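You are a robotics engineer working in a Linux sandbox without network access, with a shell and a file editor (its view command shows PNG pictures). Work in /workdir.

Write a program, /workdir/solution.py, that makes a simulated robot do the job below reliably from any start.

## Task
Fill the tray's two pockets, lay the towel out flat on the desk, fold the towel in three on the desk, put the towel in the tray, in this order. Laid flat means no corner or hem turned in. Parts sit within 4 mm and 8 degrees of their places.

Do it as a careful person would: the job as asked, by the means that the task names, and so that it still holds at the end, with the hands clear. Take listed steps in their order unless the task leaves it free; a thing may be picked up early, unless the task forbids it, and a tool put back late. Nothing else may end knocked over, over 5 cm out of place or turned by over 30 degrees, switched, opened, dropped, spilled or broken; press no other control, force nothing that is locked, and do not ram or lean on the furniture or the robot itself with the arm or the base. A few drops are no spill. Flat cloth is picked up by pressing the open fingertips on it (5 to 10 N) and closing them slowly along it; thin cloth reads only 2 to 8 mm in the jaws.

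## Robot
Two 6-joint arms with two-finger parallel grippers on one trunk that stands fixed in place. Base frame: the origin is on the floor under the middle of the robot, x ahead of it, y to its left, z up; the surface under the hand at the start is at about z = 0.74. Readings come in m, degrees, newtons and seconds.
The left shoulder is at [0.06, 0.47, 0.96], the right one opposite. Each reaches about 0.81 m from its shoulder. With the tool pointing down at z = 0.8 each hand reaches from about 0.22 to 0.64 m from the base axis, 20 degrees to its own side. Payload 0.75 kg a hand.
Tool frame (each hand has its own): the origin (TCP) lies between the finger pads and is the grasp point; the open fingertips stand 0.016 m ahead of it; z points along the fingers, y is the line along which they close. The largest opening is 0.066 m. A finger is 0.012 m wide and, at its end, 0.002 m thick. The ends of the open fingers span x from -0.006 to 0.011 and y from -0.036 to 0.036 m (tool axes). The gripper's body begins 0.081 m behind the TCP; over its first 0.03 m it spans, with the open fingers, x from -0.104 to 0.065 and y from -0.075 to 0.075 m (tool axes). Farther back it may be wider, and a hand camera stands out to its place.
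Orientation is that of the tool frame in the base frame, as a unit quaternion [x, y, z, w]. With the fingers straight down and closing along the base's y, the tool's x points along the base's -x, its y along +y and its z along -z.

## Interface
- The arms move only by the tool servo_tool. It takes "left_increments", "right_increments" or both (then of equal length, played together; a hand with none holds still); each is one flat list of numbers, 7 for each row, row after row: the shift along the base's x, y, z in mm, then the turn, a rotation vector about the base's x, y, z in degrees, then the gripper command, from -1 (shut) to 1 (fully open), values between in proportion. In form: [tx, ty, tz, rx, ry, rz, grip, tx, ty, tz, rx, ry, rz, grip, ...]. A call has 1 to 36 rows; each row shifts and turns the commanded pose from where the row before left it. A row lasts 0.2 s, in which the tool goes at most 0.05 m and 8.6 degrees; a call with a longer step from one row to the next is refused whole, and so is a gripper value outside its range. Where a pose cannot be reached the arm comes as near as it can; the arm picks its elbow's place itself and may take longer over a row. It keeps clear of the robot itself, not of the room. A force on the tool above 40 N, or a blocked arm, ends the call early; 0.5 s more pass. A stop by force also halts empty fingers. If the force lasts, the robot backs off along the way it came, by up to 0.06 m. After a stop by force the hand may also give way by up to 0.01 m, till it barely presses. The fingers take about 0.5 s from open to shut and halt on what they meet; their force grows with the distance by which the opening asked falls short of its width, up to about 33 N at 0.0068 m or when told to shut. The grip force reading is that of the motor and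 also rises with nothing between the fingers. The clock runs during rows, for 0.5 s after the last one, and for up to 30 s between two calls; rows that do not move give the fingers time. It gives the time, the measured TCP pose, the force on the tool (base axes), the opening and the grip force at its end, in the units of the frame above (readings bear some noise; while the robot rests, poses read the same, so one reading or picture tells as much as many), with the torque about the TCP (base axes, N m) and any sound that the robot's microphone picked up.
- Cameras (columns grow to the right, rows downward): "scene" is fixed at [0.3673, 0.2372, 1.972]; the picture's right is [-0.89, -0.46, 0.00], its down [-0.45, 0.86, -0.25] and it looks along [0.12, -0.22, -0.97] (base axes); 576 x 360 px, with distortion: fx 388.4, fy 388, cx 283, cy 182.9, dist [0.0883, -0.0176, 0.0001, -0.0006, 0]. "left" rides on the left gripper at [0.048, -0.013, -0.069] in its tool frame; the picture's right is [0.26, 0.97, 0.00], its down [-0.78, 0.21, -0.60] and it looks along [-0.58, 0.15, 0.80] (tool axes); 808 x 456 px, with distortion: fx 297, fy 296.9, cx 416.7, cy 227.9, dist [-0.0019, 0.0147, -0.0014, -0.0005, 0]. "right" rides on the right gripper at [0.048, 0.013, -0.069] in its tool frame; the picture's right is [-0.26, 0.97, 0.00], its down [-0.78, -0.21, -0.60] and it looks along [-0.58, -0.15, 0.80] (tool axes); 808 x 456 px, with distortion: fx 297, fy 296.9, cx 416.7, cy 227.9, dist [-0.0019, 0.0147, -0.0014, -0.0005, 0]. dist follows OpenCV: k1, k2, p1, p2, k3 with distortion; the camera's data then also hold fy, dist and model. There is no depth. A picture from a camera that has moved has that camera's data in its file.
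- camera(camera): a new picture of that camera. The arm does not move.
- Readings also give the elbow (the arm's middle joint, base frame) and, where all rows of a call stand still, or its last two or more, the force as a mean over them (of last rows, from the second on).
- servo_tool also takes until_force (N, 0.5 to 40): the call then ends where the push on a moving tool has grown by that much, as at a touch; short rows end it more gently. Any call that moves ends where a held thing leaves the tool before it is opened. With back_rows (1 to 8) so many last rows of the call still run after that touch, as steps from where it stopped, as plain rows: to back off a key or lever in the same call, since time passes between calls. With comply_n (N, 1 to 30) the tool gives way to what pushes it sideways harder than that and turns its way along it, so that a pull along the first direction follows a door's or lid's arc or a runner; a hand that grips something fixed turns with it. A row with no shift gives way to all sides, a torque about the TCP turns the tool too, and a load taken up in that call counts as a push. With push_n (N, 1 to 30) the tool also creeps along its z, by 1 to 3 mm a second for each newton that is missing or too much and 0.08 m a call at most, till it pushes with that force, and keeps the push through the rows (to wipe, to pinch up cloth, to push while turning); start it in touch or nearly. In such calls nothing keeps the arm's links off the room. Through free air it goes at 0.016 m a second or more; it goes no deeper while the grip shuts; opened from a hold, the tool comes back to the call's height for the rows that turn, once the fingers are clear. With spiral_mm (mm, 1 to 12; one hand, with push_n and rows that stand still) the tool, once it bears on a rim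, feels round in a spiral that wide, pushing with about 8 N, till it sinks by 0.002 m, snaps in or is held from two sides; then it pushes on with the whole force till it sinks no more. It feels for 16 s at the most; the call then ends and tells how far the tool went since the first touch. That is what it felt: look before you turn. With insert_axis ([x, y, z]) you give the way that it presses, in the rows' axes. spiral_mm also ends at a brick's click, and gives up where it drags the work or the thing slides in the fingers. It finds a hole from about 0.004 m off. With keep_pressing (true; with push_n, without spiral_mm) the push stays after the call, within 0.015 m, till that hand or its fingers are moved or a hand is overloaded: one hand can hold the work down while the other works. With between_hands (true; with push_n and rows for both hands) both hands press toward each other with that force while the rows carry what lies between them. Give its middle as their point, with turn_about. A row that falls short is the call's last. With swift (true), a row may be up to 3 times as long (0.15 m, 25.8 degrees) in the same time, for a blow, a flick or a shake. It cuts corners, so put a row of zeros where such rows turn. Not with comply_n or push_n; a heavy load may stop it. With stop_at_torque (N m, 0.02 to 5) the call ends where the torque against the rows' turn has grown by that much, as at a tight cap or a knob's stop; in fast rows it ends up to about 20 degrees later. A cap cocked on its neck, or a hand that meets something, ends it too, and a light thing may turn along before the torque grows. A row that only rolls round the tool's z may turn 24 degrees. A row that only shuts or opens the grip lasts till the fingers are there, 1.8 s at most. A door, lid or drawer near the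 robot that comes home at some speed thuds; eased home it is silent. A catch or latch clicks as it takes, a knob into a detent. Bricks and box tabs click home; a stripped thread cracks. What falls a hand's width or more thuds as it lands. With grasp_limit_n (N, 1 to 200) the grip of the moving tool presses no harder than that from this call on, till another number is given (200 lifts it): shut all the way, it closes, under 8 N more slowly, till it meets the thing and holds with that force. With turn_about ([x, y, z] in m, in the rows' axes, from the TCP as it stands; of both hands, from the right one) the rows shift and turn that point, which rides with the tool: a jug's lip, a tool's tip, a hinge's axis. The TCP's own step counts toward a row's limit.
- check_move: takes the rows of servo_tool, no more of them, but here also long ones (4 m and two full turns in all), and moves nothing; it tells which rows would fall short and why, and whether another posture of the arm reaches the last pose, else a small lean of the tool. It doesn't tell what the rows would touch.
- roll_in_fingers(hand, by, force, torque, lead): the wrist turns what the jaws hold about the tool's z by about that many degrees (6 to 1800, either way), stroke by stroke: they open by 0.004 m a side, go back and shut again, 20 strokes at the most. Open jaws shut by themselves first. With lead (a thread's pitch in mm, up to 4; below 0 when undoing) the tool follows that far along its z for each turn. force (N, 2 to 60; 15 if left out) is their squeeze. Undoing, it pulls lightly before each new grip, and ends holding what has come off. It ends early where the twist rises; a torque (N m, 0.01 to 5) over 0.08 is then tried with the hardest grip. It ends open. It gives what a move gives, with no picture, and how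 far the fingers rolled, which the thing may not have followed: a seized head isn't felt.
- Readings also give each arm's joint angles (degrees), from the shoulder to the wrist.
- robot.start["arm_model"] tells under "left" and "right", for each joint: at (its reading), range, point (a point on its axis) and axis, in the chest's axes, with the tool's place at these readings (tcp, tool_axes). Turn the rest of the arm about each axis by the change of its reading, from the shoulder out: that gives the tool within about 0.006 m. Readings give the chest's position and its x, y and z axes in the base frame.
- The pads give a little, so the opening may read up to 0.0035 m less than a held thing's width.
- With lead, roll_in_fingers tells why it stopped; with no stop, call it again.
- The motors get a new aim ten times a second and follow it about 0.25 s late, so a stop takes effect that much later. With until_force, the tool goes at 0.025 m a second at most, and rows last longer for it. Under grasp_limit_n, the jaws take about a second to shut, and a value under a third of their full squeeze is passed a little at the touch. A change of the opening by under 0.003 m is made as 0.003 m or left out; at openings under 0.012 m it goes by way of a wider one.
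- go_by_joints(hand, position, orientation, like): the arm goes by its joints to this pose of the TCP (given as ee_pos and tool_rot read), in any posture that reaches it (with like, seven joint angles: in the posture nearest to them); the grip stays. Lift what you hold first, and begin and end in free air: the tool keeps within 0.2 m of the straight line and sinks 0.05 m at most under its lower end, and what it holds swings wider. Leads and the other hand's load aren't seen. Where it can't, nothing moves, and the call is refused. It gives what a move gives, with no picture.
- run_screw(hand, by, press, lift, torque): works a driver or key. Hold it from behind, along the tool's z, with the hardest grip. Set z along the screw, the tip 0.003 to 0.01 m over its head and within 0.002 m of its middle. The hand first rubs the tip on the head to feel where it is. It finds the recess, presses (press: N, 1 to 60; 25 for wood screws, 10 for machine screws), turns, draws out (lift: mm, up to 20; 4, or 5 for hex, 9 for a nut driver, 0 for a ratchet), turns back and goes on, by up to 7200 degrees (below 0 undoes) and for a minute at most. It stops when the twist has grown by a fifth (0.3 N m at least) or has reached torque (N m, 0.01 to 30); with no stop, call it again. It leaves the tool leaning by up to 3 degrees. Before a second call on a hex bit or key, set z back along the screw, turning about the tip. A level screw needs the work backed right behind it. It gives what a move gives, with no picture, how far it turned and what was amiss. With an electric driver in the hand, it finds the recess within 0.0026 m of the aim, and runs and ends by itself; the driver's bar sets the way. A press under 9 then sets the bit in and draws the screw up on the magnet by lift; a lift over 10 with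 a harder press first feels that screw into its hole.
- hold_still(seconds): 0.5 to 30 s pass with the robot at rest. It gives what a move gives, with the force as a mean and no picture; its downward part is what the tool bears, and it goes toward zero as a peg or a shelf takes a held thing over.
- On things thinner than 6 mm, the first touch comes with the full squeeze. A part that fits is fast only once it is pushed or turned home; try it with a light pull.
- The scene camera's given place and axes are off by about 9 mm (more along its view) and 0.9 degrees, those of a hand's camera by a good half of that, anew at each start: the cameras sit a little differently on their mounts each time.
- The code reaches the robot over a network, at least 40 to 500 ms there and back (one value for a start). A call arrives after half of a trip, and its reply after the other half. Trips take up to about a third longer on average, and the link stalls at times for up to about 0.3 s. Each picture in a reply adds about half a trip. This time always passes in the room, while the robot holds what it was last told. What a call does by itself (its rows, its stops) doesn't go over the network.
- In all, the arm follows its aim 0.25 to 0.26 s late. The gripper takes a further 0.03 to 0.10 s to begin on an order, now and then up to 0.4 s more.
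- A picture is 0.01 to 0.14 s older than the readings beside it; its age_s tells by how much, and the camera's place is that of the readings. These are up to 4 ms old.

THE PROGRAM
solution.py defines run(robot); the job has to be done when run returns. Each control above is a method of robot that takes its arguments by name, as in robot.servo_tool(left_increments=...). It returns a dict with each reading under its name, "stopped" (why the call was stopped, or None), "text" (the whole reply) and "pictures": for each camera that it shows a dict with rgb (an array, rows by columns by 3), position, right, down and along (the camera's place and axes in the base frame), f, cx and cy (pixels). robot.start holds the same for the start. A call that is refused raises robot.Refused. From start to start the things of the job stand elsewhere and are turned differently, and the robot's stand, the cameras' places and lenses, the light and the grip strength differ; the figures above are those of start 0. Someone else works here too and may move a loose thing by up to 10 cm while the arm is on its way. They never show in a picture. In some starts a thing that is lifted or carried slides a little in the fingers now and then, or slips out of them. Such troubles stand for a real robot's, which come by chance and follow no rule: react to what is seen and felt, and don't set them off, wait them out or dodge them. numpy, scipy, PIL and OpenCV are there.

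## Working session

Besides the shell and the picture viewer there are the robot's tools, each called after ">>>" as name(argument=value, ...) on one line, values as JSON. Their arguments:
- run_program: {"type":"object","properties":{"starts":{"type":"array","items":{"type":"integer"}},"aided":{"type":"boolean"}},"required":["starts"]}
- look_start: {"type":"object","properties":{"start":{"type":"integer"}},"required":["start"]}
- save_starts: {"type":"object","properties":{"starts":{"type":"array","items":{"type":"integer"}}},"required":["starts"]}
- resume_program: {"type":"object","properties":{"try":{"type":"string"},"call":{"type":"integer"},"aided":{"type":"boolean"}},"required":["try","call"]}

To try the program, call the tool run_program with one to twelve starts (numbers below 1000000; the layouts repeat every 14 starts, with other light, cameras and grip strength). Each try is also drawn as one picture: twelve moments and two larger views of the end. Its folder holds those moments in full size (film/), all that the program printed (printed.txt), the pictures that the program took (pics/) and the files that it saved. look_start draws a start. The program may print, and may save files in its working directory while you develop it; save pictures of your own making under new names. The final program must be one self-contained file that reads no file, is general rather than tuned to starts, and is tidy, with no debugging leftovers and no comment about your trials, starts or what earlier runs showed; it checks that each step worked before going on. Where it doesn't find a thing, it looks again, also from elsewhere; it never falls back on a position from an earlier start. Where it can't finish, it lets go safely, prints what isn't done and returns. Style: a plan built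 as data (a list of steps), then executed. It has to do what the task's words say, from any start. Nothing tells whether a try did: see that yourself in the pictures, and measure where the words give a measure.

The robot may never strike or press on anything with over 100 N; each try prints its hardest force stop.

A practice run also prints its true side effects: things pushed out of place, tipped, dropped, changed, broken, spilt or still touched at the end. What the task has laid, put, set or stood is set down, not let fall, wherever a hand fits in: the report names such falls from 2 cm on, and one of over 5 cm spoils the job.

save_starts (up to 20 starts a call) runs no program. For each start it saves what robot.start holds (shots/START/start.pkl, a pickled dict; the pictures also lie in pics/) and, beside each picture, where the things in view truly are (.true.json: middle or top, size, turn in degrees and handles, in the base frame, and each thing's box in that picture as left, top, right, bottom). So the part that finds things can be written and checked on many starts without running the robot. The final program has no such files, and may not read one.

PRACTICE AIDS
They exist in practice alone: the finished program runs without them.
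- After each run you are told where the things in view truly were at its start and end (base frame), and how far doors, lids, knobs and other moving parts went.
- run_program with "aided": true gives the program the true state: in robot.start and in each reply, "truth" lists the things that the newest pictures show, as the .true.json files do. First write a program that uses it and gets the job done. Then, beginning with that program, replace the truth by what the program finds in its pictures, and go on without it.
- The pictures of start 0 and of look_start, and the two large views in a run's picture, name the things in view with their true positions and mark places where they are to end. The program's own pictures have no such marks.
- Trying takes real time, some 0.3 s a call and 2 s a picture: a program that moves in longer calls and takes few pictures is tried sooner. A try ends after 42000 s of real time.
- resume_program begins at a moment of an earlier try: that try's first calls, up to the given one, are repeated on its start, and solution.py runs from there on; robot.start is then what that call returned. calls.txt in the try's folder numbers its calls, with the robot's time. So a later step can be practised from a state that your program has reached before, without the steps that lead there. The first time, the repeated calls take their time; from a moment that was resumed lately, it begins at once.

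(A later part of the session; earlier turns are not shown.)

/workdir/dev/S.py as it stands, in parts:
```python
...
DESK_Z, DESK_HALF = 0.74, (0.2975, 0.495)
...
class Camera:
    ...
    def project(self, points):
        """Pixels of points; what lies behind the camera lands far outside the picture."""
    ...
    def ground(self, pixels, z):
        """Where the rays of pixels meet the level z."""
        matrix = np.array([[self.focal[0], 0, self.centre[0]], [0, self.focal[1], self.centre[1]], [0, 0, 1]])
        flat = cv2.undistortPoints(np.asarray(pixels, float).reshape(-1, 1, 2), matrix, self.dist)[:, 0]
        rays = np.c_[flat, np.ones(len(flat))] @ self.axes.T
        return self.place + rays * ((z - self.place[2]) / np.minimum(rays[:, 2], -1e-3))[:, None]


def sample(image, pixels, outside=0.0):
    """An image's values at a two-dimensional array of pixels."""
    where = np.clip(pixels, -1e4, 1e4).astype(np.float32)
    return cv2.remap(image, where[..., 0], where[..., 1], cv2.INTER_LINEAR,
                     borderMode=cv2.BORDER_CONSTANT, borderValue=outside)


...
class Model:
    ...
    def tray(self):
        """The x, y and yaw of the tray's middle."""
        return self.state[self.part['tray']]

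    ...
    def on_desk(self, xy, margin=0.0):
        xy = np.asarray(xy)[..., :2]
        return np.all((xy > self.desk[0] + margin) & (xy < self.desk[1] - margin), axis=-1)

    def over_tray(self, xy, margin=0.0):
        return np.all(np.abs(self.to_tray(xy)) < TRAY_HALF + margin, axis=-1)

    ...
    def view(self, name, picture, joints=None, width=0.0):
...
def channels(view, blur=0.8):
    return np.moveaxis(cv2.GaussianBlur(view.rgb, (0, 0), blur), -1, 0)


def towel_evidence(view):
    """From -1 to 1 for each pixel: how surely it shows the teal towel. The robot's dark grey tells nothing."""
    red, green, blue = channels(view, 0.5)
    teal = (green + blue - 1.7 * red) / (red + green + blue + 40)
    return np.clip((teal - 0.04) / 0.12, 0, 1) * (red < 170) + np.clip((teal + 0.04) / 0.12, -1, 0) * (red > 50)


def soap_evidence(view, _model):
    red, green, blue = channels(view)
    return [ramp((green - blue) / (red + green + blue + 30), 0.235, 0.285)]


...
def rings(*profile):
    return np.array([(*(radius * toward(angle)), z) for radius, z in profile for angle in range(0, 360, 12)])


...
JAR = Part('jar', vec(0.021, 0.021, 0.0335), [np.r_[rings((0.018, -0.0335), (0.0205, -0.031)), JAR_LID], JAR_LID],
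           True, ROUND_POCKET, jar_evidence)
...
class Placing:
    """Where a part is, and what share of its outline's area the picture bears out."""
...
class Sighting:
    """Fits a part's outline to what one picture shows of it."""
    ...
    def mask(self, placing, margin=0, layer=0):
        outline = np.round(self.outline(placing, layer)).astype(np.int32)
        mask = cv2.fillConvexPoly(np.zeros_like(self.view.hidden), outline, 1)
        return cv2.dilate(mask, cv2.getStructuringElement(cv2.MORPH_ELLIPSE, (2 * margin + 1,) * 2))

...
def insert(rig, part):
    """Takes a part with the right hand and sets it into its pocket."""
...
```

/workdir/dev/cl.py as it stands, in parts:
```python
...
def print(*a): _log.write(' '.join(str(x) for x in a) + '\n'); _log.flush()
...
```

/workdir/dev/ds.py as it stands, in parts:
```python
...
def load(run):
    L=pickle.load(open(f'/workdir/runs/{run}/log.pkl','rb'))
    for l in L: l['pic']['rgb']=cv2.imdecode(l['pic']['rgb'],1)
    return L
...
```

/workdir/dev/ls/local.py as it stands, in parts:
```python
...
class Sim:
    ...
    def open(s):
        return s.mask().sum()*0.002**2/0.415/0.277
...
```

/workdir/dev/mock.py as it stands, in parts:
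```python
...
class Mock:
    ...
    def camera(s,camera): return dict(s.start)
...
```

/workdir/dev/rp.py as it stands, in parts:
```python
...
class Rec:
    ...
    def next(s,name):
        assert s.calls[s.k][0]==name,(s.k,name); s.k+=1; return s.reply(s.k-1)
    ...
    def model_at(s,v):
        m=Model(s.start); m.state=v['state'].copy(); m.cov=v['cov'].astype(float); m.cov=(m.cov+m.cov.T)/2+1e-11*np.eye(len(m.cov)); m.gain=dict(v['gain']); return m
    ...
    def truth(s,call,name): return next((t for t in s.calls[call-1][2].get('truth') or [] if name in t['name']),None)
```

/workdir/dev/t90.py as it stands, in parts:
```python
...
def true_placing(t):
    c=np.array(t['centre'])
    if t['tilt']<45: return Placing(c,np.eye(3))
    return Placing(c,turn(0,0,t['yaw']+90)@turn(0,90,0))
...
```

View /workdir/dev/v.png

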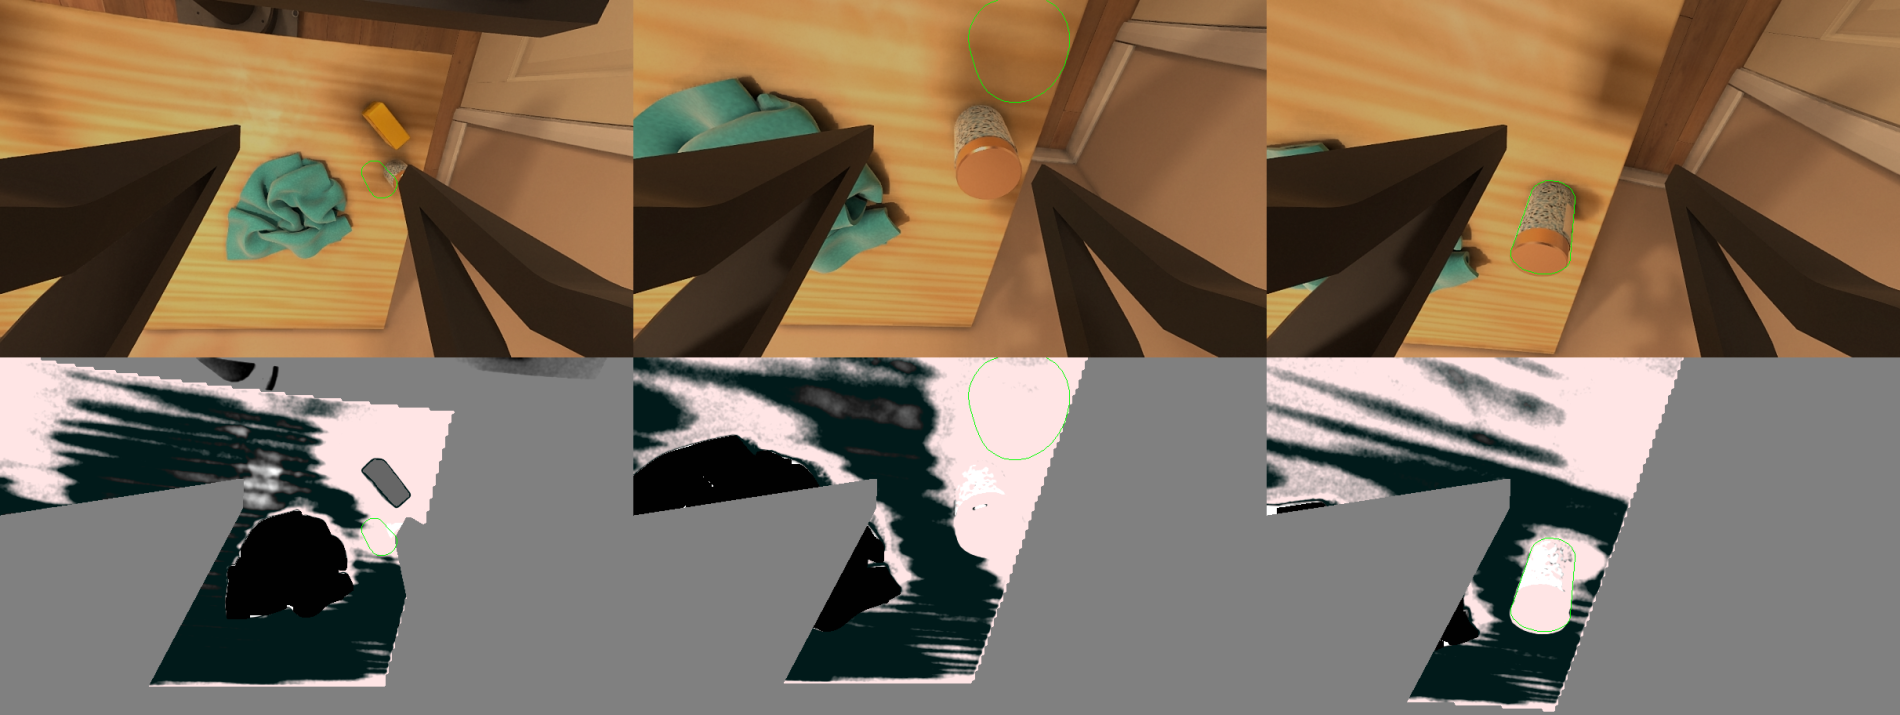

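```bash
cd /workdir && cat dev/src/b_model.py; cat dev/rp.py
```

```text
# ---------------------------------------------------------------- the tray and the fingers

# In the tray's own frame x runs from the pocket block toward the towel's bay.
TRAY_HALF = vec(0.2, 0.1)
TRAY_WALL = 0.006
RIM_Z, BLOCK_Z, POCKET_EDGE_Z, TRAY_FLOOR_Z = 0.774, 0.7665, 0.7647, 0.745
BLOCK_END = -0.128
ROUND_POCKET, ROUND_POCKET_RADIUS = vec(-0.161, 0.048), 0.022
SLOT, SLOT_HALF = vec(-0.161, -0.038), vec(0.0152, 0.036)

# A finger's outline in the tool frame, from its outer root over its tip to its inner root,
# with y counted outward from the pad.
FINGER = np.array([[16.8, 16.2, -20.0], [9.6, 0.25, 15.5], [-0.2, -0.1, 14.7], [-12.4, 3.2, -20.0]]) / 1000

ON_DESK, ON_TRAY, ON_TOOL = range(3)


def edge(frame, start, end, light, count):
    """Samples of an edge: rows of (frame, point, point a little along, point a little to the light side)."""
    start, end = vec(*start), vec(*end)
    points = start + np.linspace(0.04, 0.96, count)[:, None] * (end - start)
    return np.c_[np.full(count, frame), points, points + 1e-4 * unit(end - start), points + 1e-4 * vec(*light)]


def box_side(frame, centre, half, axis, sign, z, light, count):
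    out = np.eye(2)[axis] * sign
    middle, along = centre + out * half, np.eye(2)[1 - axis] * half
    return edge(frame, (*(middle - along), z), (*(middle + along), z), (*(out * light), 0), count)


def tray_edges(eye):
    """The tray's edges between light and dark wood, as seen from a point of its own frame."""
    edges = []
    block = vec((BLOCK_END - TRAY_HALF[0] + TRAY_WALL) / 2, 0)
    block_half = vec(BLOCK_END - block[0], TRAY_HALF[1] - TRAY_WALL)
    close = norm(eye - vec(*block, BLOCK_Z)) < 0.5
    for axis in (0, 1):
        for sign in (-1, 1):
            outside = sign * eye[axis] > TRAY_HALF[axis]
            edges.append(box_side(ON_TRAY, 0, TRAY_HALF, axis, sign, DESK_Z if outside else RIM_Z, 1, 20 + 14 * axis))
            outside = sign * (eye[axis] - block[axis]) > block_half[axis]
            if (axis, sign) == (0, 1):
                edges.append(box_side(ON_TRAY, block, block_half, axis, sign, BLOCK_Z, -1, 20))
            elif close:
                edges.append(box_side(ON_TRAY, block, block_half, axis, sign, RIM_Z if outside else BLOCK_Z,
                                      -1, 20 - 13 * axis))
            if close:
                edges.append(box_side(ON_TRAY, SLOT, SLOT_HALF, axis, sign, POCKET_EDGE_Z, 1, 10 - 5 * axis))
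    for angle in range(0, 360 * int(close), 18):
        point = ROUND_POCKET + ROUND_POCKET_RADIUS * toward(angle)
        edges.append(edge(ON_TRAY, (*point, POCKET_EDGE_Z), (*(point + 1e-4 * toward(angle + 90)), POCKET_EDGE_Z),
                          (*toward(angle), 0), 1))
    return np.concatenate(edges)


def finger_outlines(width):
    return [(FINGER + vec(0, width / 2, 0)) * vec(1, sign, 1) for sign in (-1, 1)]


def finger_edges(width):
    edges = []
    for sign, (root, outer, inner, heel) in zip((-1, 1), finger_outlines(width)):
        edges += [edge(ON_TOOL, outer, root, (1, 0, 0), 12), edge(ON_TOOL, outer, inner, (0, 0, 1), 5),
                  edge(ON_TOOL, inner, heel, (-1, -sign, 0), 12)]
    return np.concatenate(edges)


# ---------------------------------------------------------------- calibration

DESK_COLOUR = vec(200, 155, 85)


def wood_lightness(rgb):
    return np.log(np.maximum(rgb[..., 0] + rgb[..., 1] - 1.5 * rgb[..., 2], 0) + 15)


@dataclass
class View:
    """A picture, white-balanced, with the calibrated camera and tool pose that belong to it."""
    name: str
    rgb: np.ndarray
    raw: Camera
    joints: np.ndarray
    width: float
    camera: Camera = None
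    tool: tuple = None
    hidden: np.ndarray = None


class Model:
    """Estimates the errors of arms and cameras and the places of desk and tray from edges in pictures.

    An arm has six joint offsets, a shift, and a turn and a shift of its camera's mount. The
    last six numbers of the state are the small errors of one picture alone.
    """
    ARM = [0.6, 0.3, 0.3, 2.5, 2.5, 2.5] + [0.008] * 3 + [0.6] * 3 + [0.005] * 3
    SPREADS = {'left': ARM, 'right': ARM, 'scene': [0.7] * 3 + [0.007] * 3, 'desk': [0.015, 0.015, 0.002, 0.002],
               'tray': [0.01, 0.01, 2.0], 'picture': [0.12] * 3 + [0.0004] * 3}

    def __init__(self, start):
        ends = np.cumsum([len(s) for s in self.SPREADS.values()])
        self.part = {name: np.arange(end - len(s), end) for (name, s), end in zip(self.SPREADS.items(), ends)}
        self.scale = np.concatenate(list(self.SPREADS.values()))
        self.state = np.zeros(len(self.scale))
        self.cov = np.diag(self.scale ** 2)
        self.gain = {}
        self.random = np.random.default_rng(0)
        self.mount = {}
        for hand in HANDS:
            camera, axes = Camera.of(start['pictures'][hand]), quaternion_axes(start[hand + '_tool_rot'])
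            self.mount[hand] = (axes.T @ (camera.place - start[hand + '_ee_pos']), axes.T @ camera.axes)

    @property
    def desk(self):
        """The near right and the far left corner of the desk's top."""
        middle, half = self.state[self.part['desk']].reshape(2, 2)
        return np.array([middle - half, middle + half])

    @property
    def tray(self):
        """The x, y and yaw of the tray's middle."""
        return self.state[self.part['tray']]

    def from_tray(self, xy):
        return self.tray[:2] + np.asarray(xy) @ turn(0, 0, self.tray[2])[:2, :2].T

    def to_tray(self, xy):
        return (np.asarray(xy)[..., :2] - self.tray[:2]) @ turn(0, 0, self.tray[2])[:2, :2]

    def on_desk(self, xy, margin=0.0):
        xy = np.asarray(xy)[..., :2]
        return np.all((xy > self.desk[0] + margin) & (xy < self.desk[1] - margin), axis=-1)

    def over_tray(self, xy, margin=0.0):
        return np.all(np.abs(self.to_tray(xy)) < TRAY_HALF + margin, axis=-1)

    def over_bay(self, xy, margin=0.0):
        return self.over_tray(xy, margin - TRAY_WALL) & (self.to_tray(xy)[..., 0] > BLOCK_END - margin)

    def assume(self, name, values):
        """Takes a fresh rough estimate of one part and forgets what was known of it."""
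        index = self.part[name]
        self.state[index] = values
        self.cov[index, :] = self.cov[:, index] = 0
        self.cov[index, index] = self.scale[index] ** 2

    def tool(self, hand, joints, state=None):
        """Where the tool truly is when the joints read so."""
        errors = (self.state if state is None else state)[self.part[hand]]
        point, axes = forward(hand, joints + errors[:6])
        return point + errors[6:9], axes

    def joints(self, hand, pose):
        """What the joints read when the tool truly has this pose."""
        errors = self.state[self.part[hand]]
        return inverse(hand, pose[:3] - errors[6:9], axes_of(pose)) - errors[:6]

    def wrist_span(self, hand, pose):
        """How far the arm has to stretch from shoulder to wrist for a pose."""
        shoulder = SHOULDER[hand] + self.state[self.part[hand]][6:9]
        return norm(pose[:3] - WRIST_TO_TCP * axes_of(pose)[:, 2] - shoulder)

    def view(self, name, picture, joints=None, width=0.0):
        rgb = picture['rgb'].astype(np.float32)
        view = View(name, rgb, Camera.of(picture), joints, width)
        self.locate(view, self.state)
        if name not in self.gain:
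            colours, seen = from_above(view, Grid((0.3, -0.45), (0.7, 0.45), 0.01), DESK_Z)
            colours = colours[seen]
            warm = colours[colours[:, 0] > np.median(colours[:, 0])]
            self.gain[name] = (DESK_COLOUR / np.median(warm, axis=0)).astype(np.float32)
        rgb *= self.gain[name]
        return view

    def poses(self, view, state):
        if view.name not in HANDS:
            errors = state[self.part['scene']]
            return view.raw.at(view.raw.place + errors[3:], view.raw.axes @ turn(*errors[:3])), None
        errors, own = state[self.part[view.name]], state[self.part['picture']]
        point, axes = self.tool(view.name, view.joints, state)
        point, axes = point + own[3:], axes @ turn(*own[:3])
        place, mount = self.mount[view.name]
        return view.raw.at(point + axes @ (place + errors[12:]), axes @ mount @ turn(*errors[9:12])), (point, axes)

    def locate(self, view, state):
        view.camera, view.tool = self.poses(view, state)
        view.hidden = np.zeros(view.rgb.shape[:2], np.uint8)
        if view.tool is not None:
            for outline in finger_outlines(view.width):
                root, outer, inner, heel = view.camera.project(view.tool[0] + outline @ view.tool[1].T)
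                shape = [outer + 2000 * unit(root - outer), outer, inner, inner + 2000 * unit(heel - inner)]
                cv2.fillPoly(view.hidden, [np.round(shape).astype(np.int32)], 1)
            view.hidden = cv2.dilate(view.hidden, np.ones((7, 7), np.uint8))

    def pixels(self, view, edges, state, columns=slice(1, 4)):
        camera, tool = self.poses(view, state)
        points = edges[:, columns].copy()
        desk, tray = state[self.part['desk']], state[self.part['tray']]
        on = edges[:, 0] == ON_DESK
        points[on, :2] = desk[:2] + (2 * points[on, :2] - 1) * desk[2:]
        on = edges[:, 0] == ON_TRAY
        points[on] = points[on] @ turn(0, 0, tray[2]).T + vec(*tray[:2], 0)
        if tool is not None:
            on = edges[:, 0] == ON_TOOL
            points[on] = points[on] @ tool[1].T + tool[0]
        return camera.project(points)

    def room_edges(self, eye):
        """The edges of the tray and those of the desk that neither tray nor platform hides."""
        edges = [tray_edges(vec(*self.to_tray(eye), eye[2]))]
        low, span = self.desk[0], self.desk[1] - self.desk[0]
        for axis in (0, 1):
            for sign in (-1, 1):
                bound = self.desk[int(sign > 0), axis]
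                if sign * (eye[axis] - bound) < 0 and (axis == 1 or bound > PLATFORM_END + 0.02):
                    side = box_side(ON_DESK, 0.5, 0.5, axis, sign, DESK_Z, -1, 56 - 20 * axis)
                    points = np.c_[low + side[:, 1:3] * span, side[:, 3]]
                    sight = points + (eye - points) * (RIM_Z - DESK_Z) / (eye[2] - DESK_Z)
                    edges.append(side[~self.over_tray(sight, 0.006)])
        return np.concatenate(edges)

    def fit_fingers(self, view):
        return self.fit(view, finger_edges(view.width), view.rgb[..., 0] + 15, lambda: 0 * view.hidden)

    def fit_room(self, view, covered=0):
        self.locate(view, self.state)
        return self.fit(view, self.room_edges(view.camera.place), np.exp(wood_lightness(view.rgb)),
                        lambda: view.hidden | covered)

    def fit(self, view, edges, image, blocked):
        """Matches known edges in a picture and refines the whole state; False if they do not fit."""
        edges = edges[view.camera.shows(self.pixels(view, edges, self.state), 4)]
        if len(edges) < 20:
            return False
        image = cv2.GaussianBlur(image, (0, 0), 0.7)
        free = np.concatenate([self.part[name] for name in (view.name, 'desk', 'tray', 'picture')])
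        state, information = self.state.copy(), np.linalg.inv(self.cov)
        for radius in (None, 6.0, 3.0, 2.0) if view.name in HANDS else (3.0, 2.0, 2.0):
            pixels = self.pixels(view, edges, state)
            normal = unit(self.pixels(view, edges, state, slice(4, 7)) - pixels)[:, ::-1] * vec(-1, 1)
            normal *= np.sign(np.sum((self.pixels(view, edges, state, slice(7, 10)) - pixels) * normal, 1))[:, None]
            slope = np.zeros((len(edges), len(state)))
            for k in free:
                step = np.eye(len(state))[k] * self.scale[k] * 1e-3
                slope[:, k] = np.sum((self.pixels(view, edges, state + step) - pixels) * normal, 1) / step[k]
            offsets = np.arange(-(radius or 70) - 2, (radius or 70) + 2.1, 0.5)
            contrast = step_response(image, pixels, normal, offsets, blocked())
            if radius is None:
                state += self.search(contrast, offsets, slope)
            else:
                found, shifts = strongest(contrast[:, 4:-4], offsets[4:-4])
                change = np.zeros(len(state))
                for _ in range(5):
                    misses = shifts - slope @ change
                    weights = 0.7 * found / (1 + (misses / (0.35 * radius)) ** 2)
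                    updated = information + slope.T @ (slope * weights[:, None])
                    change = np.linalg.solve(updated, slope.T @ (weights * shifts) - information @ (state - self.state))
                state += change
            self.locate(view, state)
        usable = view.camera.shows(pixels) & (sample(blocked(), pixels[None])[0] == 0)
        matches = np.sum(usable & found & (np.abs(misses) < 1))
        if matches < max(15, 0.55 * usable.sum()):
            self.locate(view, self.state)
            return False
        self.state, self.cov = state, np.linalg.inv(updated)
        self.assume('picture', 0.0)
        return True

    def search(self, contrast, offsets, slope):
        """The change of state, within what is still uncertain, that brings most samples onto edges."""
        root = np.linalg.cholesky(self.cov)
        directions = np.linalg.svd(slope @ root, full_matrices=False)[2][:12]
        effect = slope @ root @ directions.T
        mean, cov, rows = np.zeros(len(directions)), np.eye(len(directions)), np.arange(len(slope))
        for blur in (8, 8, 6, 5, 4, 3, 2, 1.5):
            merit = np.clip(ndimage.gaussian_filter1d(contrast, 2 * blur, axis=1) * 5 * blur, 0, 0.4)
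            draws = mean + self.random.standard_normal((1200, len(mean))) @ np.linalg.cholesky(cov).T
            columns = np.clip(np.round(2 * (draws @ effect.T - offsets[0])).astype(int), 0, len(offsets) - 1)
            best = draws[np.argsort(0.15 * np.sum(draws ** 2, 1) - merit[rows, columns].sum(1))[:60]]
            mean, cov = best.mean(0), 1.5 * np.cov(best.T) + 1e-6 * np.eye(len(mean))
        return root @ directions.T @ mean


def step_response(image, pixels, normal, offsets, blocked=None):
    """How fast an image brightens along each normal, as a share of its lighter side per half pixel."""
    line = pixels[:, None] + offsets[:, None] * normal[:, None]
    along = (normal[:, ::-1] * vec(-1, 1))[:, None]
    profile = np.mean([sample(image, line + k * along, np.nan) for k in (-2, 0, 2)], 0)
    level = ndimage.maximum_filter1d(np.nan_to_num(profile, nan=1.0), 25, axis=1)
    response = np.nan_to_num(np.gradient(profile, axis=1)) / level
    if blocked is not None:
        response[sample(blocked, line) > 0] = 0
    return response


def strongest(response, offsets, least=0.015):
    """For each row, whether it has a clear peak, and the peak's offset."""
    rows, peak = np.arange(len(response)), response.argmax(1)
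    inner = np.clip(peak, 1, len(offsets) - 2)
    before, top, after = (response[rows, inner + k] for k in (-1, 0, 1))
    fraction = np.clip(0.5 * (before - after) / np.minimum(before - 2 * top + after, -1e-9), -0.5, 0.5)
    return (peak == inner) & (top > least) & (before > 0) & (after > 0), offsets[inner] + fraction * (offsets[1] - offsets[0])


ROOM = Grid((0.1, -0.66), (0.96, 0.66), 0.004)


def from_above(view, grid, z):
    """A picture laid onto a level, and where it truly shows that level."""
    pixels = view.camera.project(grid.points(z))
    return sample(view.rgb, pixels), view.camera.shows(pixels) & (sample(view.hidden, pixels) == 0)


def largest_patch(mask):
    labels, count = ndimage.label(mask)
    return labels == 1 + np.argmax(np.bincount(labels.ravel(), minlength=2)[1:]) if count else mask


def rough_tray(view):
    """The x, y and yaw at which the tray's pattern of dark and light wood fits best, or None."""
    rgb, seen = from_above(view, ROOM, BLOCK_Z)
    seen &= rgb[..., 2] < rgb[..., 0] + 15
    light = seen * np.clip((wood_lightness(rgb) - wood_lightness(DESK_COLOUR) + 0.3) / 0.25, -1, 1)
    patch = Grid((-0.26, -0.26), (0.261, 0.261), ROOM.cell)
    best = (0.0, None)
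    for yaw in range(-180, 180, 3):
        own = patch.xy @ turn(0, 0, yaw)[:2, :2]
        whole, inside, around = (np.all(np.abs(own) < TRAY_HALF + k, -1) for k in (0, -TRAY_WALL, 0.025))
        pockets = (norm(own - ROUND_POCKET) < ROUND_POCKET_RADIUS) | np.all(np.abs(own - SLOT) < SLOT_HALF, -1)
        block = inside & (own[..., 0] < BLOCK_END)
        areas = ((whole & ~block, -0.35), (pockets, -0.15), (block & ~pockets, 0.2), (around & ~whole, 0.3))
        pattern = sum(weight * area / area.sum() for area, weight in areas)
        score = cv2.filter2D(light.astype(np.float32), -1, pattern, borderType=cv2.BORDER_CONSTANT)
        if score.max() > best[0]:
            best = (score.max(), vec(*ROOM.xy.reshape(-1, 2)[score.argmax()], yaw))
    return best[1] if best[0] > 0.36 else None


def rough_desk(view, ignored):
    """The middle and half size of the desk, placed so that the light wood ends most clearly along its sides."""
    rgb, seen = from_above(view, ROOM, DESK_Z)
    usable = ndimage.binary_erosion(seen, iterations=4) & ~ignored
    middles = []
    for axis, values in enumerate((ROOM.xs, ROOM.ys)):
        rise = ndimage.gaussian_filter(wood_lightness(rgb), 1.5, order=(1 - axis, axis))
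        band = usable & (np.abs(ROOM.xy[..., 1 - axis] - (0.0, 0.5)[axis]) < (0.4, 0.22)[axis])
        profile = np.sum(np.clip(rise, -0.06, 0.06) * band, 1 - axis) / (band.sum(1 - axis) + 10)
        first, last = (np.interp(values + sign * DESK_HALF[axis], values, profile, 0, 0) for sign in (-1, 1))
        middles.append(values[np.argmax((axis == 1) * first - last)])
    return vec(*middles, *DESK_HALF)
# replay helpers: recorded calls + pictures of a run
import pickle,glob,json,cv2,numpy as np,sys,os,copy
sys.path.insert(0,'/workdir/dev')
import mk; mk.build()
from S import *
import S
np.set_printoptions(precision=3,suppress=True,linewidth=200)
class Rec:
    def __init__(s,run):
        s.dir='/workdir/runs/'+run; L=pickle.load(open(s.dir+'/log.pkl','rb')); s.calls=L['calls']; s.views=L['views']
        files=sorted(glob.glob(s.dir+'/pics/*.png'),key=lambda f:int(os.path.basename(f).split('_')[0]))
        s.start=dict(L['start']); s.start['pictures']={}
        off=len(files)-sum(c[0]=="camera" for c in s.calls)
        for f in files[:off]:
            n=f[:-4].split('_')[-1]; p=json.load(open(f[:-4]+'.json')); p['rgb']=cv2.imread(f)[...,::-1]; s.start['pictures'][n]=p
        s.files=dict(zip([k for k,c in enumerate(s.calls) if c[0]=='camera'],files[off:])); s.k=0
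    class Refused(Exception): pass
    def reply(s,k):
        r=dict(s.calls[k][2])
        if k in s.files:
            n=s.calls[k][1]['camera']; assert n in s.files[k]
            r['pictures']={n:dict(r['pictures'][n],rgb=cv2.imread(s.files[k])[...,::-1])}
        return r
    def next(s,name):
        assert s.calls[s.k][0]==name,(s.k,name); s.k+=1; return s.reply(s.k-1)
    def servo_tool(s,**k): return s.next('servo_tool')
    def camera(s,**k): return s.next('camera')
    def hold_still(s,**k): return s.next('hold_still')
    def model_at(s,v):
        m=Model(s.start); m.state=v['state'].copy(); m.cov=v['cov'].astype(float); m.cov=(m.cov+m.cov.T)/2+1e-11*np.eye(len(m.cov)); m.gain=dict(v['gain']); return m
    def view(s,call,m=None):
        "view whose camera call has number `call` (1-based, as in log.txt)"
        v=next(v for v in s.views if v['call']==call); m=m or s.model_at(v)
        return m,m.view(v["name"],s.reply(call-1)["pictures"][v["name"]],*((v["arms"][v["name"]][1],v["width"]) if v["name"] in HANDS else ()))
    def truth(s,call,name): return next((t for t in s.calls[call-1][2].get('truth') or [] if name in t['name']),None)
```

```bash
cd /workdir && cat dev/src/a_geometry.py; ls runs | sed 's/_start.*//' | uniq -c | tail -12; for d in runs/02[7-9]* runs/03*; do echo -n "$(basename $d):$(ls $d/pics 2>/dev/null | wc -l) "; done; ls shots 2>/dev/null | wc -l; df -h /workdir | tail -1
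```

```text
"""Packs the gift tray: soap and jar into their pockets, then the towel, laid flat and folded in three.

Lengths are in metres and angles in degrees. A hand's pose is the six numbers
(x, y, z, yaw, lean_x, lean_y): the tool hangs straight down, is turned by yaw about the
vertical, and then leans so that its fingers point toward (lean_x, lean_y).
"""
from collections import Counter
from dataclasses import dataclass
from itertools import product

import cv2
import numpy as np
from scipy import ndimage, optimize
from scipy.spatial.transform import Rotation

HANDS = ('left', 'right')
SIDE = {'left': 1.0, 'right': -1.0}
OTHER = {'left': 'right', 'right': 'left'}
DESK_Z, DESK_HALF = 0.74, (0.2975, 0.495)
PLATFORM_END, PLATFORM_Z = 0.17, 0.83


class Trouble(Exception):
    """A step did not come out as it should."""


# ---------------------------------------------------------------- geometry

def vec(*values):
    return np.array(values, float)


def norm(v):
    return np.linalg.norm(v, axis=-1)


def unit(v):
    v = np.asarray(v, float)
    return v / np.maximum(norm(v), 1e-9)[..., None]


def heading(v):
    return np.degrees(np.arctan2(v[1], v[0]))


def toward(angle):
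    return vec(np.cos(np.radians(angle)), np.sin(np.radians(angle)))


def across(v):
    return vec(-v[1], v[0])


def wrap(angle, period=360.0):
    return (angle + period / 2) % period - period / 2


def turn(x, y, z):
    """The matrix of a rotation vector."""
    return cv2.Rodrigues(np.radians(vec(x, y, z)))[0]


def rotvec(matrix):
    return np.degrees(cv2.Rodrigues(matrix)[0].ravel())


def quaternion_axes(q):
    return Rotation.from_quat(q).as_matrix()


STRAIGHT_DOWN = np.diag([-1.0, 1.0, -1.0])


def axes_of(pose):
    return turn(pose[5], -pose[4], 0) @ turn(0, 0, pose[3]) @ STRAIGHT_DOWN


def pose_of(hand, point, axes):
    fingers = axes[:, 2]
    lean = unit(fingers[:2]) * np.degrees(np.arctan2(norm(fingers[:2]), -fingers[2]))
    yaw = heading((turn(-lean[1], lean[0], 0) @ axes @ STRAIGHT_DOWN)[:, 0])
    bearing = bearing_of(hand, point)
    return vec(*point, bearing + wrap(yaw - bearing), *lean)


# ---------------------------------------------------------------- arms

SHOULDER = {hand: vec(0.06, 0.47 * SIDE[hand], 0.96) for hand in HANDS}
UPPER_ARM = vec(0.0596, 0.0, 0.3)
FOREARM = 0.3
WRIST_TO_TCP = 0.1997
LONGEST_SPAN, WORKING_SPAN, EASY_SPAN = 0.603, 0.587, 0.578  # from shoulder to wrist


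def bearing_of(hand, point):
    return heading(np.asarray(point)[:2] - SHOULDER[hand][:2])


def forward(hand, q):
    """The TCP and the tool's axes at six joint angles."""
    sense = -SIDE[hand]
    axes = turn(0, 0, sense * q[0]) @ turn(0, q[1], 0)
    point = SHOULDER[hand] + axes @ UPPER_ARM
    axes = axes @ turn(0, q[2], 0)
    point = point + FOREARM * axes[:, 2]
    axes = axes @ turn(0, 0, sense * q[3]) @ turn(0, q[4], 0) @ turn(0, 0, sense * q[5])
    return point + WRIST_TO_TCP * axes[:, 2], axes


def inverse(hand, point, axes):
    """The joint angles for a tool pose; beyond reach, those of the nearly straight arm."""
    wrist = point - WRIST_TO_TCP * axes[:, 2] - SHOULDER[hand]
    upper, offset = norm(UPPER_ARM), np.arctan2(UPPER_ARM[0], UPPER_ARM[2])
    span = min(norm(wrist), LONGEST_SPAN)
    bend = np.arccos(max((span ** 2 - upper ** 2 - FOREARM ** 2) / (2 * upper * FOREARM), -1))
    rise = (np.arctan2(norm(wrist[:2]), wrist[2])
            - np.arctan2(FOREARM * np.sin(bend), upper + FOREARM * np.cos(bend)))
    rest = (turn(0, 0, heading(wrist)) @ turn(0, np.degrees(rise + bend), 0)).T @ axes
    sense = -SIDE[hand]
    return np.degrees(vec(sense * np.arctan2(wrist[1], wrist[0]), rise - offset, bend + offset,
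                          sense * np.arctan2(rest[1, 2], rest[0, 2]),
                          np.arccos(np.clip(rest[2, 2], -1, 1)),
                          sense * np.arctan2(rest[2, 1], -rest[2, 0])))


# ---------------------------------------------------------------- cameras

@dataclass
class Camera:
    """A pinhole camera with OpenCV's distortion; the columns of axes are right, down and along."""
    place: np.ndarray
    axes: np.ndarray
    focal: np.ndarray
    centre: np.ndarray
    dist: np.ndarray
    size: np.ndarray

    @staticmethod
    def of(picture):
        u, _, vt = np.linalg.svd(np.array([picture[k] for k in ('right', 'down', 'along')], float).T)
        return Camera(vec(*picture['position']), u @ vt, vec(picture['f'], picture.get('fy', picture['f'])),
                      vec(picture['cx'], picture['cy']), vec(*picture.get('dist', [0] * 5)),
                      vec(*picture['rgb'].shape[1::-1]))

    def at(self, place, axes):
        return Camera(place, axes, self.focal, self.centre, self.dist, self.size)

    def project(self, points):
        """Pixels of points; what lies behind the camera lands far outside the picture."""
        local = (points - self.place) @ self.axes
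        depth = np.maximum(local[..., 2], 1e-4)
        x, y = local[..., 0] / depth, local[..., 1] / depth
        k1, k2, p1, p2, k3 = self.dist
        r2 = np.minimum(x * x + y * y, 1.2 * np.sum((self.size / self.focal / 2) ** 2))
        gain = 1 + r2 * (k1 + r2 * (k2 + r2 * k3))
        slant = 2 * np.clip(p1 * y + p2 * x, -0.1, 0.1)
        return np.stack([x * (gain + slant) + p2 * r2, y * (gain + slant) + p1 * r2], -1) * self.focal + self.centre

    def shows(self, pixels, margin=2):
        return np.all((pixels >= margin) & (pixels <= self.size - 1 - margin), axis=-1)

    def ground(self, pixels, z):
        """Where the rays of pixels meet the level z."""
        matrix = np.array([[self.focal[0], 0, self.centre[0]], [0, self.focal[1], self.centre[1]], [0, 0, 1]])
        flat = cv2.undistortPoints(np.asarray(pixels, float).reshape(-1, 1, 2), matrix, self.dist)[:, 0]
        rays = np.c_[flat, np.ones(len(flat))] @ self.axes.T
        return self.place + rays * ((z - self.place[2]) / np.minimum(rays[:, 2], -1e-3))[:, None]


def sample(image, pixels, outside=0.0):
    """An image's values at a two-dimensional array of pixels."""
    where = np.clip(pixels, -1e4, 1e4).astype(np.float32)
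    return cv2.remap(image, where[..., 0], where[..., 1], cv2.INTER_LINEAR,
                     borderMode=cv2.BORDER_CONSTANT, borderValue=outside)


class Grid:
    """A map of the desk seen from above: rows run along x and columns along y."""

    def __init__(self, low, high, cell):
        self.low, self.cell = vec(*low), cell
        self.xs, self.ys = (np.arange(a, b, cell) for a, b in zip(low, high))
        self.xy = np.stack(np.meshgrid(self.xs, self.ys, indexing='ij'), -1)

    def points(self, z):
        return np.concatenate([self.xy, np.full(self.xy.shape[:2] + (1,), z)], -1)

    def index(self, xy):
        return (np.asarray(xy)[..., :2] - self.low) / self.cell

    def value(self, image, xy):
        where = np.moveaxis(np.atleast_2d(self.index(xy)), -1, 0)
        return ndimage.map_coordinates(image.astype(np.float32), where, order=1)
     12 020
     12 021
     12 022
     12 023
      1 024
      1 025
     12 026
      1 027
      1 028
      1 029
     12 030
     12 031
027_start140:56 028_start144:70 029_start140:66 030_start141:128 030_start144:84 030_start152:212 030_start153:82 030_start154:88 030_start155:72 030_start156:128 030_start157:98 030_start158:66 030_start159:70 030_start160:72 030_start161:84 031_start141:104 031_start152:72 031_start162:66 031_start166:88 031_start167:92 031_start168:68 031_start169:74 031_start170:68 031_start171:134 031_start172:84 031_start175:66 031_start185:198 20
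/dev/vda        252G  3.7G   78G   5% /
```

```bash
cd /workdir && cat > dev/t100.py <<'E'
# collect jar-on-desk views with truth (in model frame) into a compact set
import sys; sys.path.insert(0,'dev')
from t90 import *
out=[]
for d in sorted(glob.glob('runs/03[01]_start*'))+['runs/027_start140']:
    run=os.path.basename(d); R=Rec(run)
    T=next(t for c in R.calls if c[0]=='camera' for t in c[2].get('truth') or [] if 'gift tray' in t['name'])
    v0=next(v for v in R.views if v['call']>17); off=np.r_[R.model_at(v0).tray[:2]-T['centre'][:2],0]
    n=0
    for v in R.views:
        if v['name']=='scene' or not (v['stack'] and v['stack'][-1] in ('find','pick')): continue
        t=R.truth(v['call'],'jar')
        P=None
        if t is not None:
            if t['centre'][1]<-0.22 or t['centre'][2]<0.75 or t['centre'][2]>0.776: continue
            P=true_placing(t); P.point=P.point+off
        out.append((run,v['call'],v['name'],v['stack'][-1],None if P is None else (P.point,P.axes))); n+=1
    print(run,n,off,end='; ')
pickle.dump(out,open('dev/jarviews.pkl','wb'))
E
time python3 dev/t100.py
```

```text
030_start141 4 [-0.006  0.006  0.   ]; 030_start144 6 [ 0.001 -0.002  0.   ]; 030_start152 4 [ 0.005 -0.002  0.   ]; 030_start153 4 [-0.005 -0.007  0.   ]; 030_start154 7 [-0.002 -0.002  0.   ]; 030_start155 5 [0.002 0.002 0.   ]; 030_start156 12 [-0.003  0.003  0.   ]; 030_start157 7 [-0.006  0.004  0.   ]; 030_start158 4 [0.01  0.001 0.   ]; 030_start159 8 [0.001 0.001 0.   ]; 030_start160 6 [-0.     0.005  0.   ]; 030_start161 12 [-0.004  0.002  0.   ]; 031_start141 6 [-0.006  0.007  0.   ]; 031_start152 10 [ 0.006 -0.002  0.   ]; 031_start162 5 [0.008 0.004 0.   ]; 031_start166 24 [-0.    -0.004  0.   ]; 031_start167 9 [ 0.003 -0.005  0.   ]; 031_start168 4 [ 0.003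 -0.001  0.   ]; 031_start169 10 [-0.001 -0.003  0.   ]; 031_start170 4 [ 0.007 -0.01   0.   ]; 031_start171 16 [-0.008 -0.004  0.   ]; 031_start172 7 [ 0.01  -0.003  0.   ]; 031_start175 4 [-0.     0.007  0.   ]; 031_start185 16 [-0.009 -0.002  0.   ]; 027_start140 0 [-0.003 -0.001  0.   ]; 
real	0m1.248s
user	0m1.361s
sys	0m0.064s
```

```bash
cd /workdir && cat > dev/t101.py <<'E'
import sys; sys.path.insert(0,'dev')
from t90 import *
L=pickle.load(open('dev/jarviews.pkl','rb')); recs={}; seen=set()
for run,c,h,where,P in L:
    if P is None or where!='pick' or (run,h) in seen or P[1][2,2]<0.9: continue
    seen.add((run,h))
    R=recs.setdefault(run,None) or Rec(run); recs[run]=R
    m,v=R.view(c); P=Placing(*P)
    r,g,b=channels(v,1.0); tot=r+g+b+20; cop=(2*g-r-1.36*b)/tot; gr=b/tot
    rows,cols=np.mgrid[:r.shape[0]:4,:r.shape[1]:4]
    fl=v.camera.ground(np.c_[cols.ravel(),rows.ravel()],DESK_Z)
    s=Sighting(JAR,v,m); mk_=s.mask(P,12)
    ok=m.on_desk(fl,0.01)&(fl[:,0]>0.2)&~m.over_tray(fl,0.04)
    ok&=(v.hidden[rows,cols].ravel()==0)&(mk_[rows,cols].ravel()==0)&(towel_evidence(v)[rows,cols].ravel()<-0.5)&(soap_evidence(v,m)[0][rows,cols].ravel()<0)&(r[rows,cols].ravel()>60)
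    d=cop[rows,cols].ravel()[ok]; dg=gr[rows,cols].ravel()[ok]
    top=v.camera.project((P.point+rings((0.012,0.0335),(0.006,0.0335)))[None])
    print(run[4:],h[0],'desk',np.percentile(d,[1,5,20,50,90]),'lid',np.percentile(sample(cop,top),[10,50,90]),'| grey desk',np.percentile(dg,[5,50,95,99]),'lid %.3f'%np.median(sample(gr,top)), m.gain[h])
E
time python3 dev/t101.py
```

```text
start141 l desk [-0.031 -0.027 -0.021 -0.013 -0.005] lid [-0.074 -0.064 -0.057] | grey desk [0.149 0.183 0.2   0.205] lid 0.202 [0.981 1.015 0.935]
start141 r desk [-0.03  -0.026 -0.019 -0.012 -0.006] lid [-0.08  -0.075 -0.067] | grey desk [0.164 0.182 0.196 0.198] lid 0.162 [1.006 1.065 0.991]
start144 l desk [-0.037 -0.03  -0.023 -0.013 -0.004] lid [-0.079 -0.069 -0.065] | grey desk [0.148 0.18  0.199 0.207] lid 0.184 [1.135 1.196 1.108]
start144 r desk [-0.037 -0.031 -0.024 -0.012 -0.007] lid [-0.081 -0.078 -0.072] | grey desk [0.145 0.181 0.195 0.198] lid 0.167 [1.199 1.227 1.133]
start152 l desk [-0.032 -0.029 -0.024 -0.018 -0.013] lid [-0.081 -0.075 -0.071] | grey desk [0.168 0.188 0.206 0.212] lid 0.163 [1.023 1.005 0.903]
start153 l desk [-0.031 -0.026 -0.017 -0.008  0.001] lid [-0.073 -0.066 -0.06 ] | grey desk [0.141 0.178 0.198 0.205] lid 0.181 [1.132 1.174 1.07 ]
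start153 r desk [-0.042 -0.035 -0.022 -0.015 -0.01 ] lid [-0.086 -0.08  -0.072] | grey desk [0.161 0.184 0.199 0.207] lid 0.166 [1.344 1.384 1.311]
start154 l desk [-0.036 -0.031 -0.015 -0.011 -0.007] lid [-0.084 -0.072 -0.06 ] | grey desk [0.157 0.184 0.2   0.203] lid 0.182 [0.977 1.054 0.967]
start154 r desk [-0.033 -0.027 -0.014 -0.011 -0.006] lid [-0.083 -0.078 -0.072] | grey desk [0.165 0.18  0.194 0.197] lid 0.153 [0.952 1.003 0.885]
start155 l desk [-0.039 -0.033 -0.024 -0.013 -0.006] lid [-0.079 -0.062 -0.055] | grey desk [0.139 0.181 0.197 0.201] lid 0.196 [1.081 1.06  0.912]
start155 r desk [-0.039 -0.033 -0.025 -0.013 -0.008] lid [-0.083 -0.079 -0.073] | grey desk [0.142 0.182 0.196 0.199] lid 0.161 [1.135 1.173 1.071]
start156 l desk [-0.029 -0.024 -0.019 -0.012 -0.004] lid [-0.075 -0.062 -0.053] | grey desk [0.144 0.181 0.2   0.206] lid 0.180 [0.912 0.883 0.769]
start156 r desk [-0.035 -0.03  -0.017 -0.011 -0.006] lid [-0.082 -0.075 -0.067] | grey desk [0.154 0.177 0.194 0.197] lid 0.165 [0.795 0.809 0.725]
start157 l desk [-0.035 -0.03  -0.023 -0.016 -0.008] lid [-0.084 -0.076 -0.068] | grey desk [0.147 0.18  0.2   0.205] lid 0.164 [1.126 1.137 1.018]
start157 r desk [-0.04  -0.033 -0.022 -0.012 -0.006] lid [-0.085 -0.077 -0.066] | grey desk [0.139 0.179 0.192 0.195] lid 0.161 [1.108 1.048 0.901]
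start158 l desk [-0.036 -0.03  -0.023 -0.016 -0.006] lid [-0.084 -0.074 -0.065] | grey desk [0.155 0.181 0.2   0.208] lid 0.180 [1.114 1.209 1.138]
start158 r desk [-0.034 -0.028 -0.022 -0.012 -0.008] lid [-0.079 -0.073 -0.068] | grey desk [0.159 0.182 0.196 0.199] lid 0.153 [1.119 1.176 1.079]
start159 l desk [-0.031 -0.026 -0.02  -0.014 -0.006] lid [-0.078 -0.068 -0.06 ] | grey desk [0.156 0.182 0.204 0.212] lid 0.180 [0.913 0.938 0.823]
start159 r desk [-0.027 -0.023 -0.014 -0.01  -0.005] lid [-0.079 -0.073 -0.069] | grey desk [0.16  0.181 0.197 0.2  ] lid 0.159 [0.971 1.009 0.899]
start160 l desk [-0.028 -0.026 -0.023 -0.018 -0.01 ] lid [-0.082 -0.079 -0.074] | grey desk [0.157 0.187 0.206 0.209] lid 0.176 [0.972 0.98  0.891]
start160 r desk [-0.03  -0.026 -0.017 -0.012 -0.007] lid [-0.077 -0.072 -0.067] | grey desk [0.165 0.18  0.193 0.196] lid 0.162 [0.93  0.931 0.855]
start161 l desk [-0.032 -0.028 -0.022 -0.016 -0.009] lid [-0.082 -0.075 -0.071] | grey desk [0.141 0.186 0.203 0.208] lid 0.173 [1.109 1.049 0.948]
start161 r desk [-0.037 -0.032 -0.022 -0.013 -0.006] lid [-0.082 -0.076 -0.068] | grey desk [0.145 0.18  0.195 0.197] lid 0.163 [0.987 0.997 0.915]
start141 l desk [-0.03  -0.027 -0.02  -0.013 -0.005] lid [-0.075 -0.064 -0.056] | grey desk [0.149 0.182 0.2   0.204] lid 0.200 [0.98  1.013 0.93 ]
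start141 r desk [-0.031 -0.026 -0.019 -0.012 -0.007] lid [-0.081 -0.075 -0.068] | grey desk [0.165 0.182 0.197 0.199] lid 0.163 [1.005 1.066 0.997]
start152 l desk [-0.034 -0.03  -0.026 -0.02  -0.014] lid [-0.087 -0.084 -0.083] | grey desk [0.148 0.183 0.199 0.202] lid 0.168 [1.024 1.005 0.904]
start152 r desk [-0.038 -0.031 -0.023 -0.012 -0.008] lid [0. 0. 0.] | grey desk [0.14  0.18  0.194 0.197] lid 0.000 [1.07  1.091 1.008]
start162 l desk [-0.036 -0.031 -0.025 -0.018 -0.009] lid [-0.082 -0.071 -0.065] | grey desk [0.133 0.181 0.201 0.207] lid 0.191 [1.202 1.253 1.185]
start162 r desk [-0.033 -0.03  -0.021 -0.012 -0.006] lid [-0.083 -0.048 -0.029] | grey desk [0.156 0.179 0.195 0.198] lid 0.158 [1.055 1.113 1.037]
start166 l desk [-0.08  -0.076 -0.066 -0.055 -0.011] lid [-0.126 -0.124 -0.121] | grey desk [0.14  0.173 0.195 0.201] lid 0.158 [0.785 0.722 0.638]
start166 r desk [-0.034 -0.03  -0.018 -0.011 -0.005] lid [0. 0. 0.] | grey desk [0.145 0.181 0.197 0.2  ] lid 0.000 [1.026 1.04  0.949]
start167 l desk [-0.033 -0.029 -0.024 -0.015 -0.007] lid [-0.077 -0.072 -0.067] | grey desk [0.147 0.179 0.199 0.206] lid 0.181 [1.105 1.088 0.955]
start167 r desk [-0.038 -0.034 -0.024 -0.013 -0.008] lid [-0.071  0.     0.   ] | grey desk [0.155 0.18  0.195 0.203] lid 0.000 [1.179 1.155 1.014]
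start168 l desk [-0.034 -0.028 -0.019 -0.013 -0.007] lid [-0.084 -0.071 -0.061] | grey desk [0.154 0.182 0.196 0.2  ] lid 0.196 [1.118 1.101 0.959]
start168 r desk [-0.036 -0.028 -0.017 -0.012 -0.007] lid [-0.084 -0.078 -0.069] | grey desk [0.161 0.18  0.193 0.197] lid 0.164 [1.243 1.262 1.105]
start169 l desk [-0.034 -0.031 -0.021 -0.012 -0.006] lid [-0.074 -0.059 -0.055] | grey desk [0.144 0.182 0.198 0.203] lid 0.199 [0.907 0.963 0.857]
start169 r desk [-0.036 -0.03  -0.019 -0.011 -0.005] lid [-0.084 -0.078 -0.067] | grey desk [0.161 0.183 0.198 0.201] lid 0.157 [1.064 1.146 1.033]
start170 l desk [-0.03  -0.025 -0.019 -0.012 -0.005] lid [-0.076 -0.071 -0.064] | grey desk [0.144 0.181 0.198 0.203] lid 0.177 [1.056 1.14  1.056]
start170 r desk [-0.037 -0.032 -0.023 -0.015 -0.009] lid [-0.084 -0.078 -0.069] | grey desk [0.159 0.181 0.195 0.198] lid 0.155 [1.025 1.032 0.924]
start171 l desk [-0.036 -0.031 -0.025 -0.019 -0.009] lid [-0.081 -0.078 -0.076] | grey desk [0.136 0.18  0.201 0.206] lid 0.167 [1.256 1.274 1.174]
start171 r desk [-0.043 -0.036 -0.026 -0.015 -0.007] lid [0. 0. 0.] | grey desk [0.119 0.178 0.194 0.197] lid 0.000 [1.307 1.335 1.252]
start172 l desk [-0.03  -0.026 -0.018 -0.011 -0.004] lid [-0.076 -0.068 -0.059] | grey desk [0.148 0.178 0.196 0.202] lid 0.181 [0.897 0.934 0.826]
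start172 r desk [-0.035 -0.029 -0.02  -0.013 -0.006] lid [-0.085 -0.077 -0.069] | grey desk [0.161 0.181 0.195 0.198] lid 0.156 [0.965 1.025 0.925]
start175 l desk [-0.038 -0.034 -0.027 -0.021 -0.013] lid [-0.088 -0.082 -0.078] | grey desk [0.146 0.185 0.202 0.207] lid 0.178 [1.16  1.139 0.995]
start175 r desk [-0.032 -0.027 -0.019 -0.012 -0.005] lid [-0.084 -0.076 -0.069] | grey desk [0.157 0.178 0.193 0.196] lid 0.159 [1.076 1.142 1.049]
start185 l desk [-0.039 -0.034 -0.025 -0.017 -0.006] lid [-0.07  -0.065 -0.062] | grey desk [0.15  0.183 0.202 0.206] lid 0.175 [0.943 0.982 0.876]
start185 r desk [-0.033 -0.027 -0.017 -0.01  -0.005] lid [0. 0. 0.] | grey desk [0.151 0.18  0.197 0.199] lid 0.000 [0.951 0.972 0.853]
real	0m4.351s
user	0m4.342s
sys	0m0.218s
```

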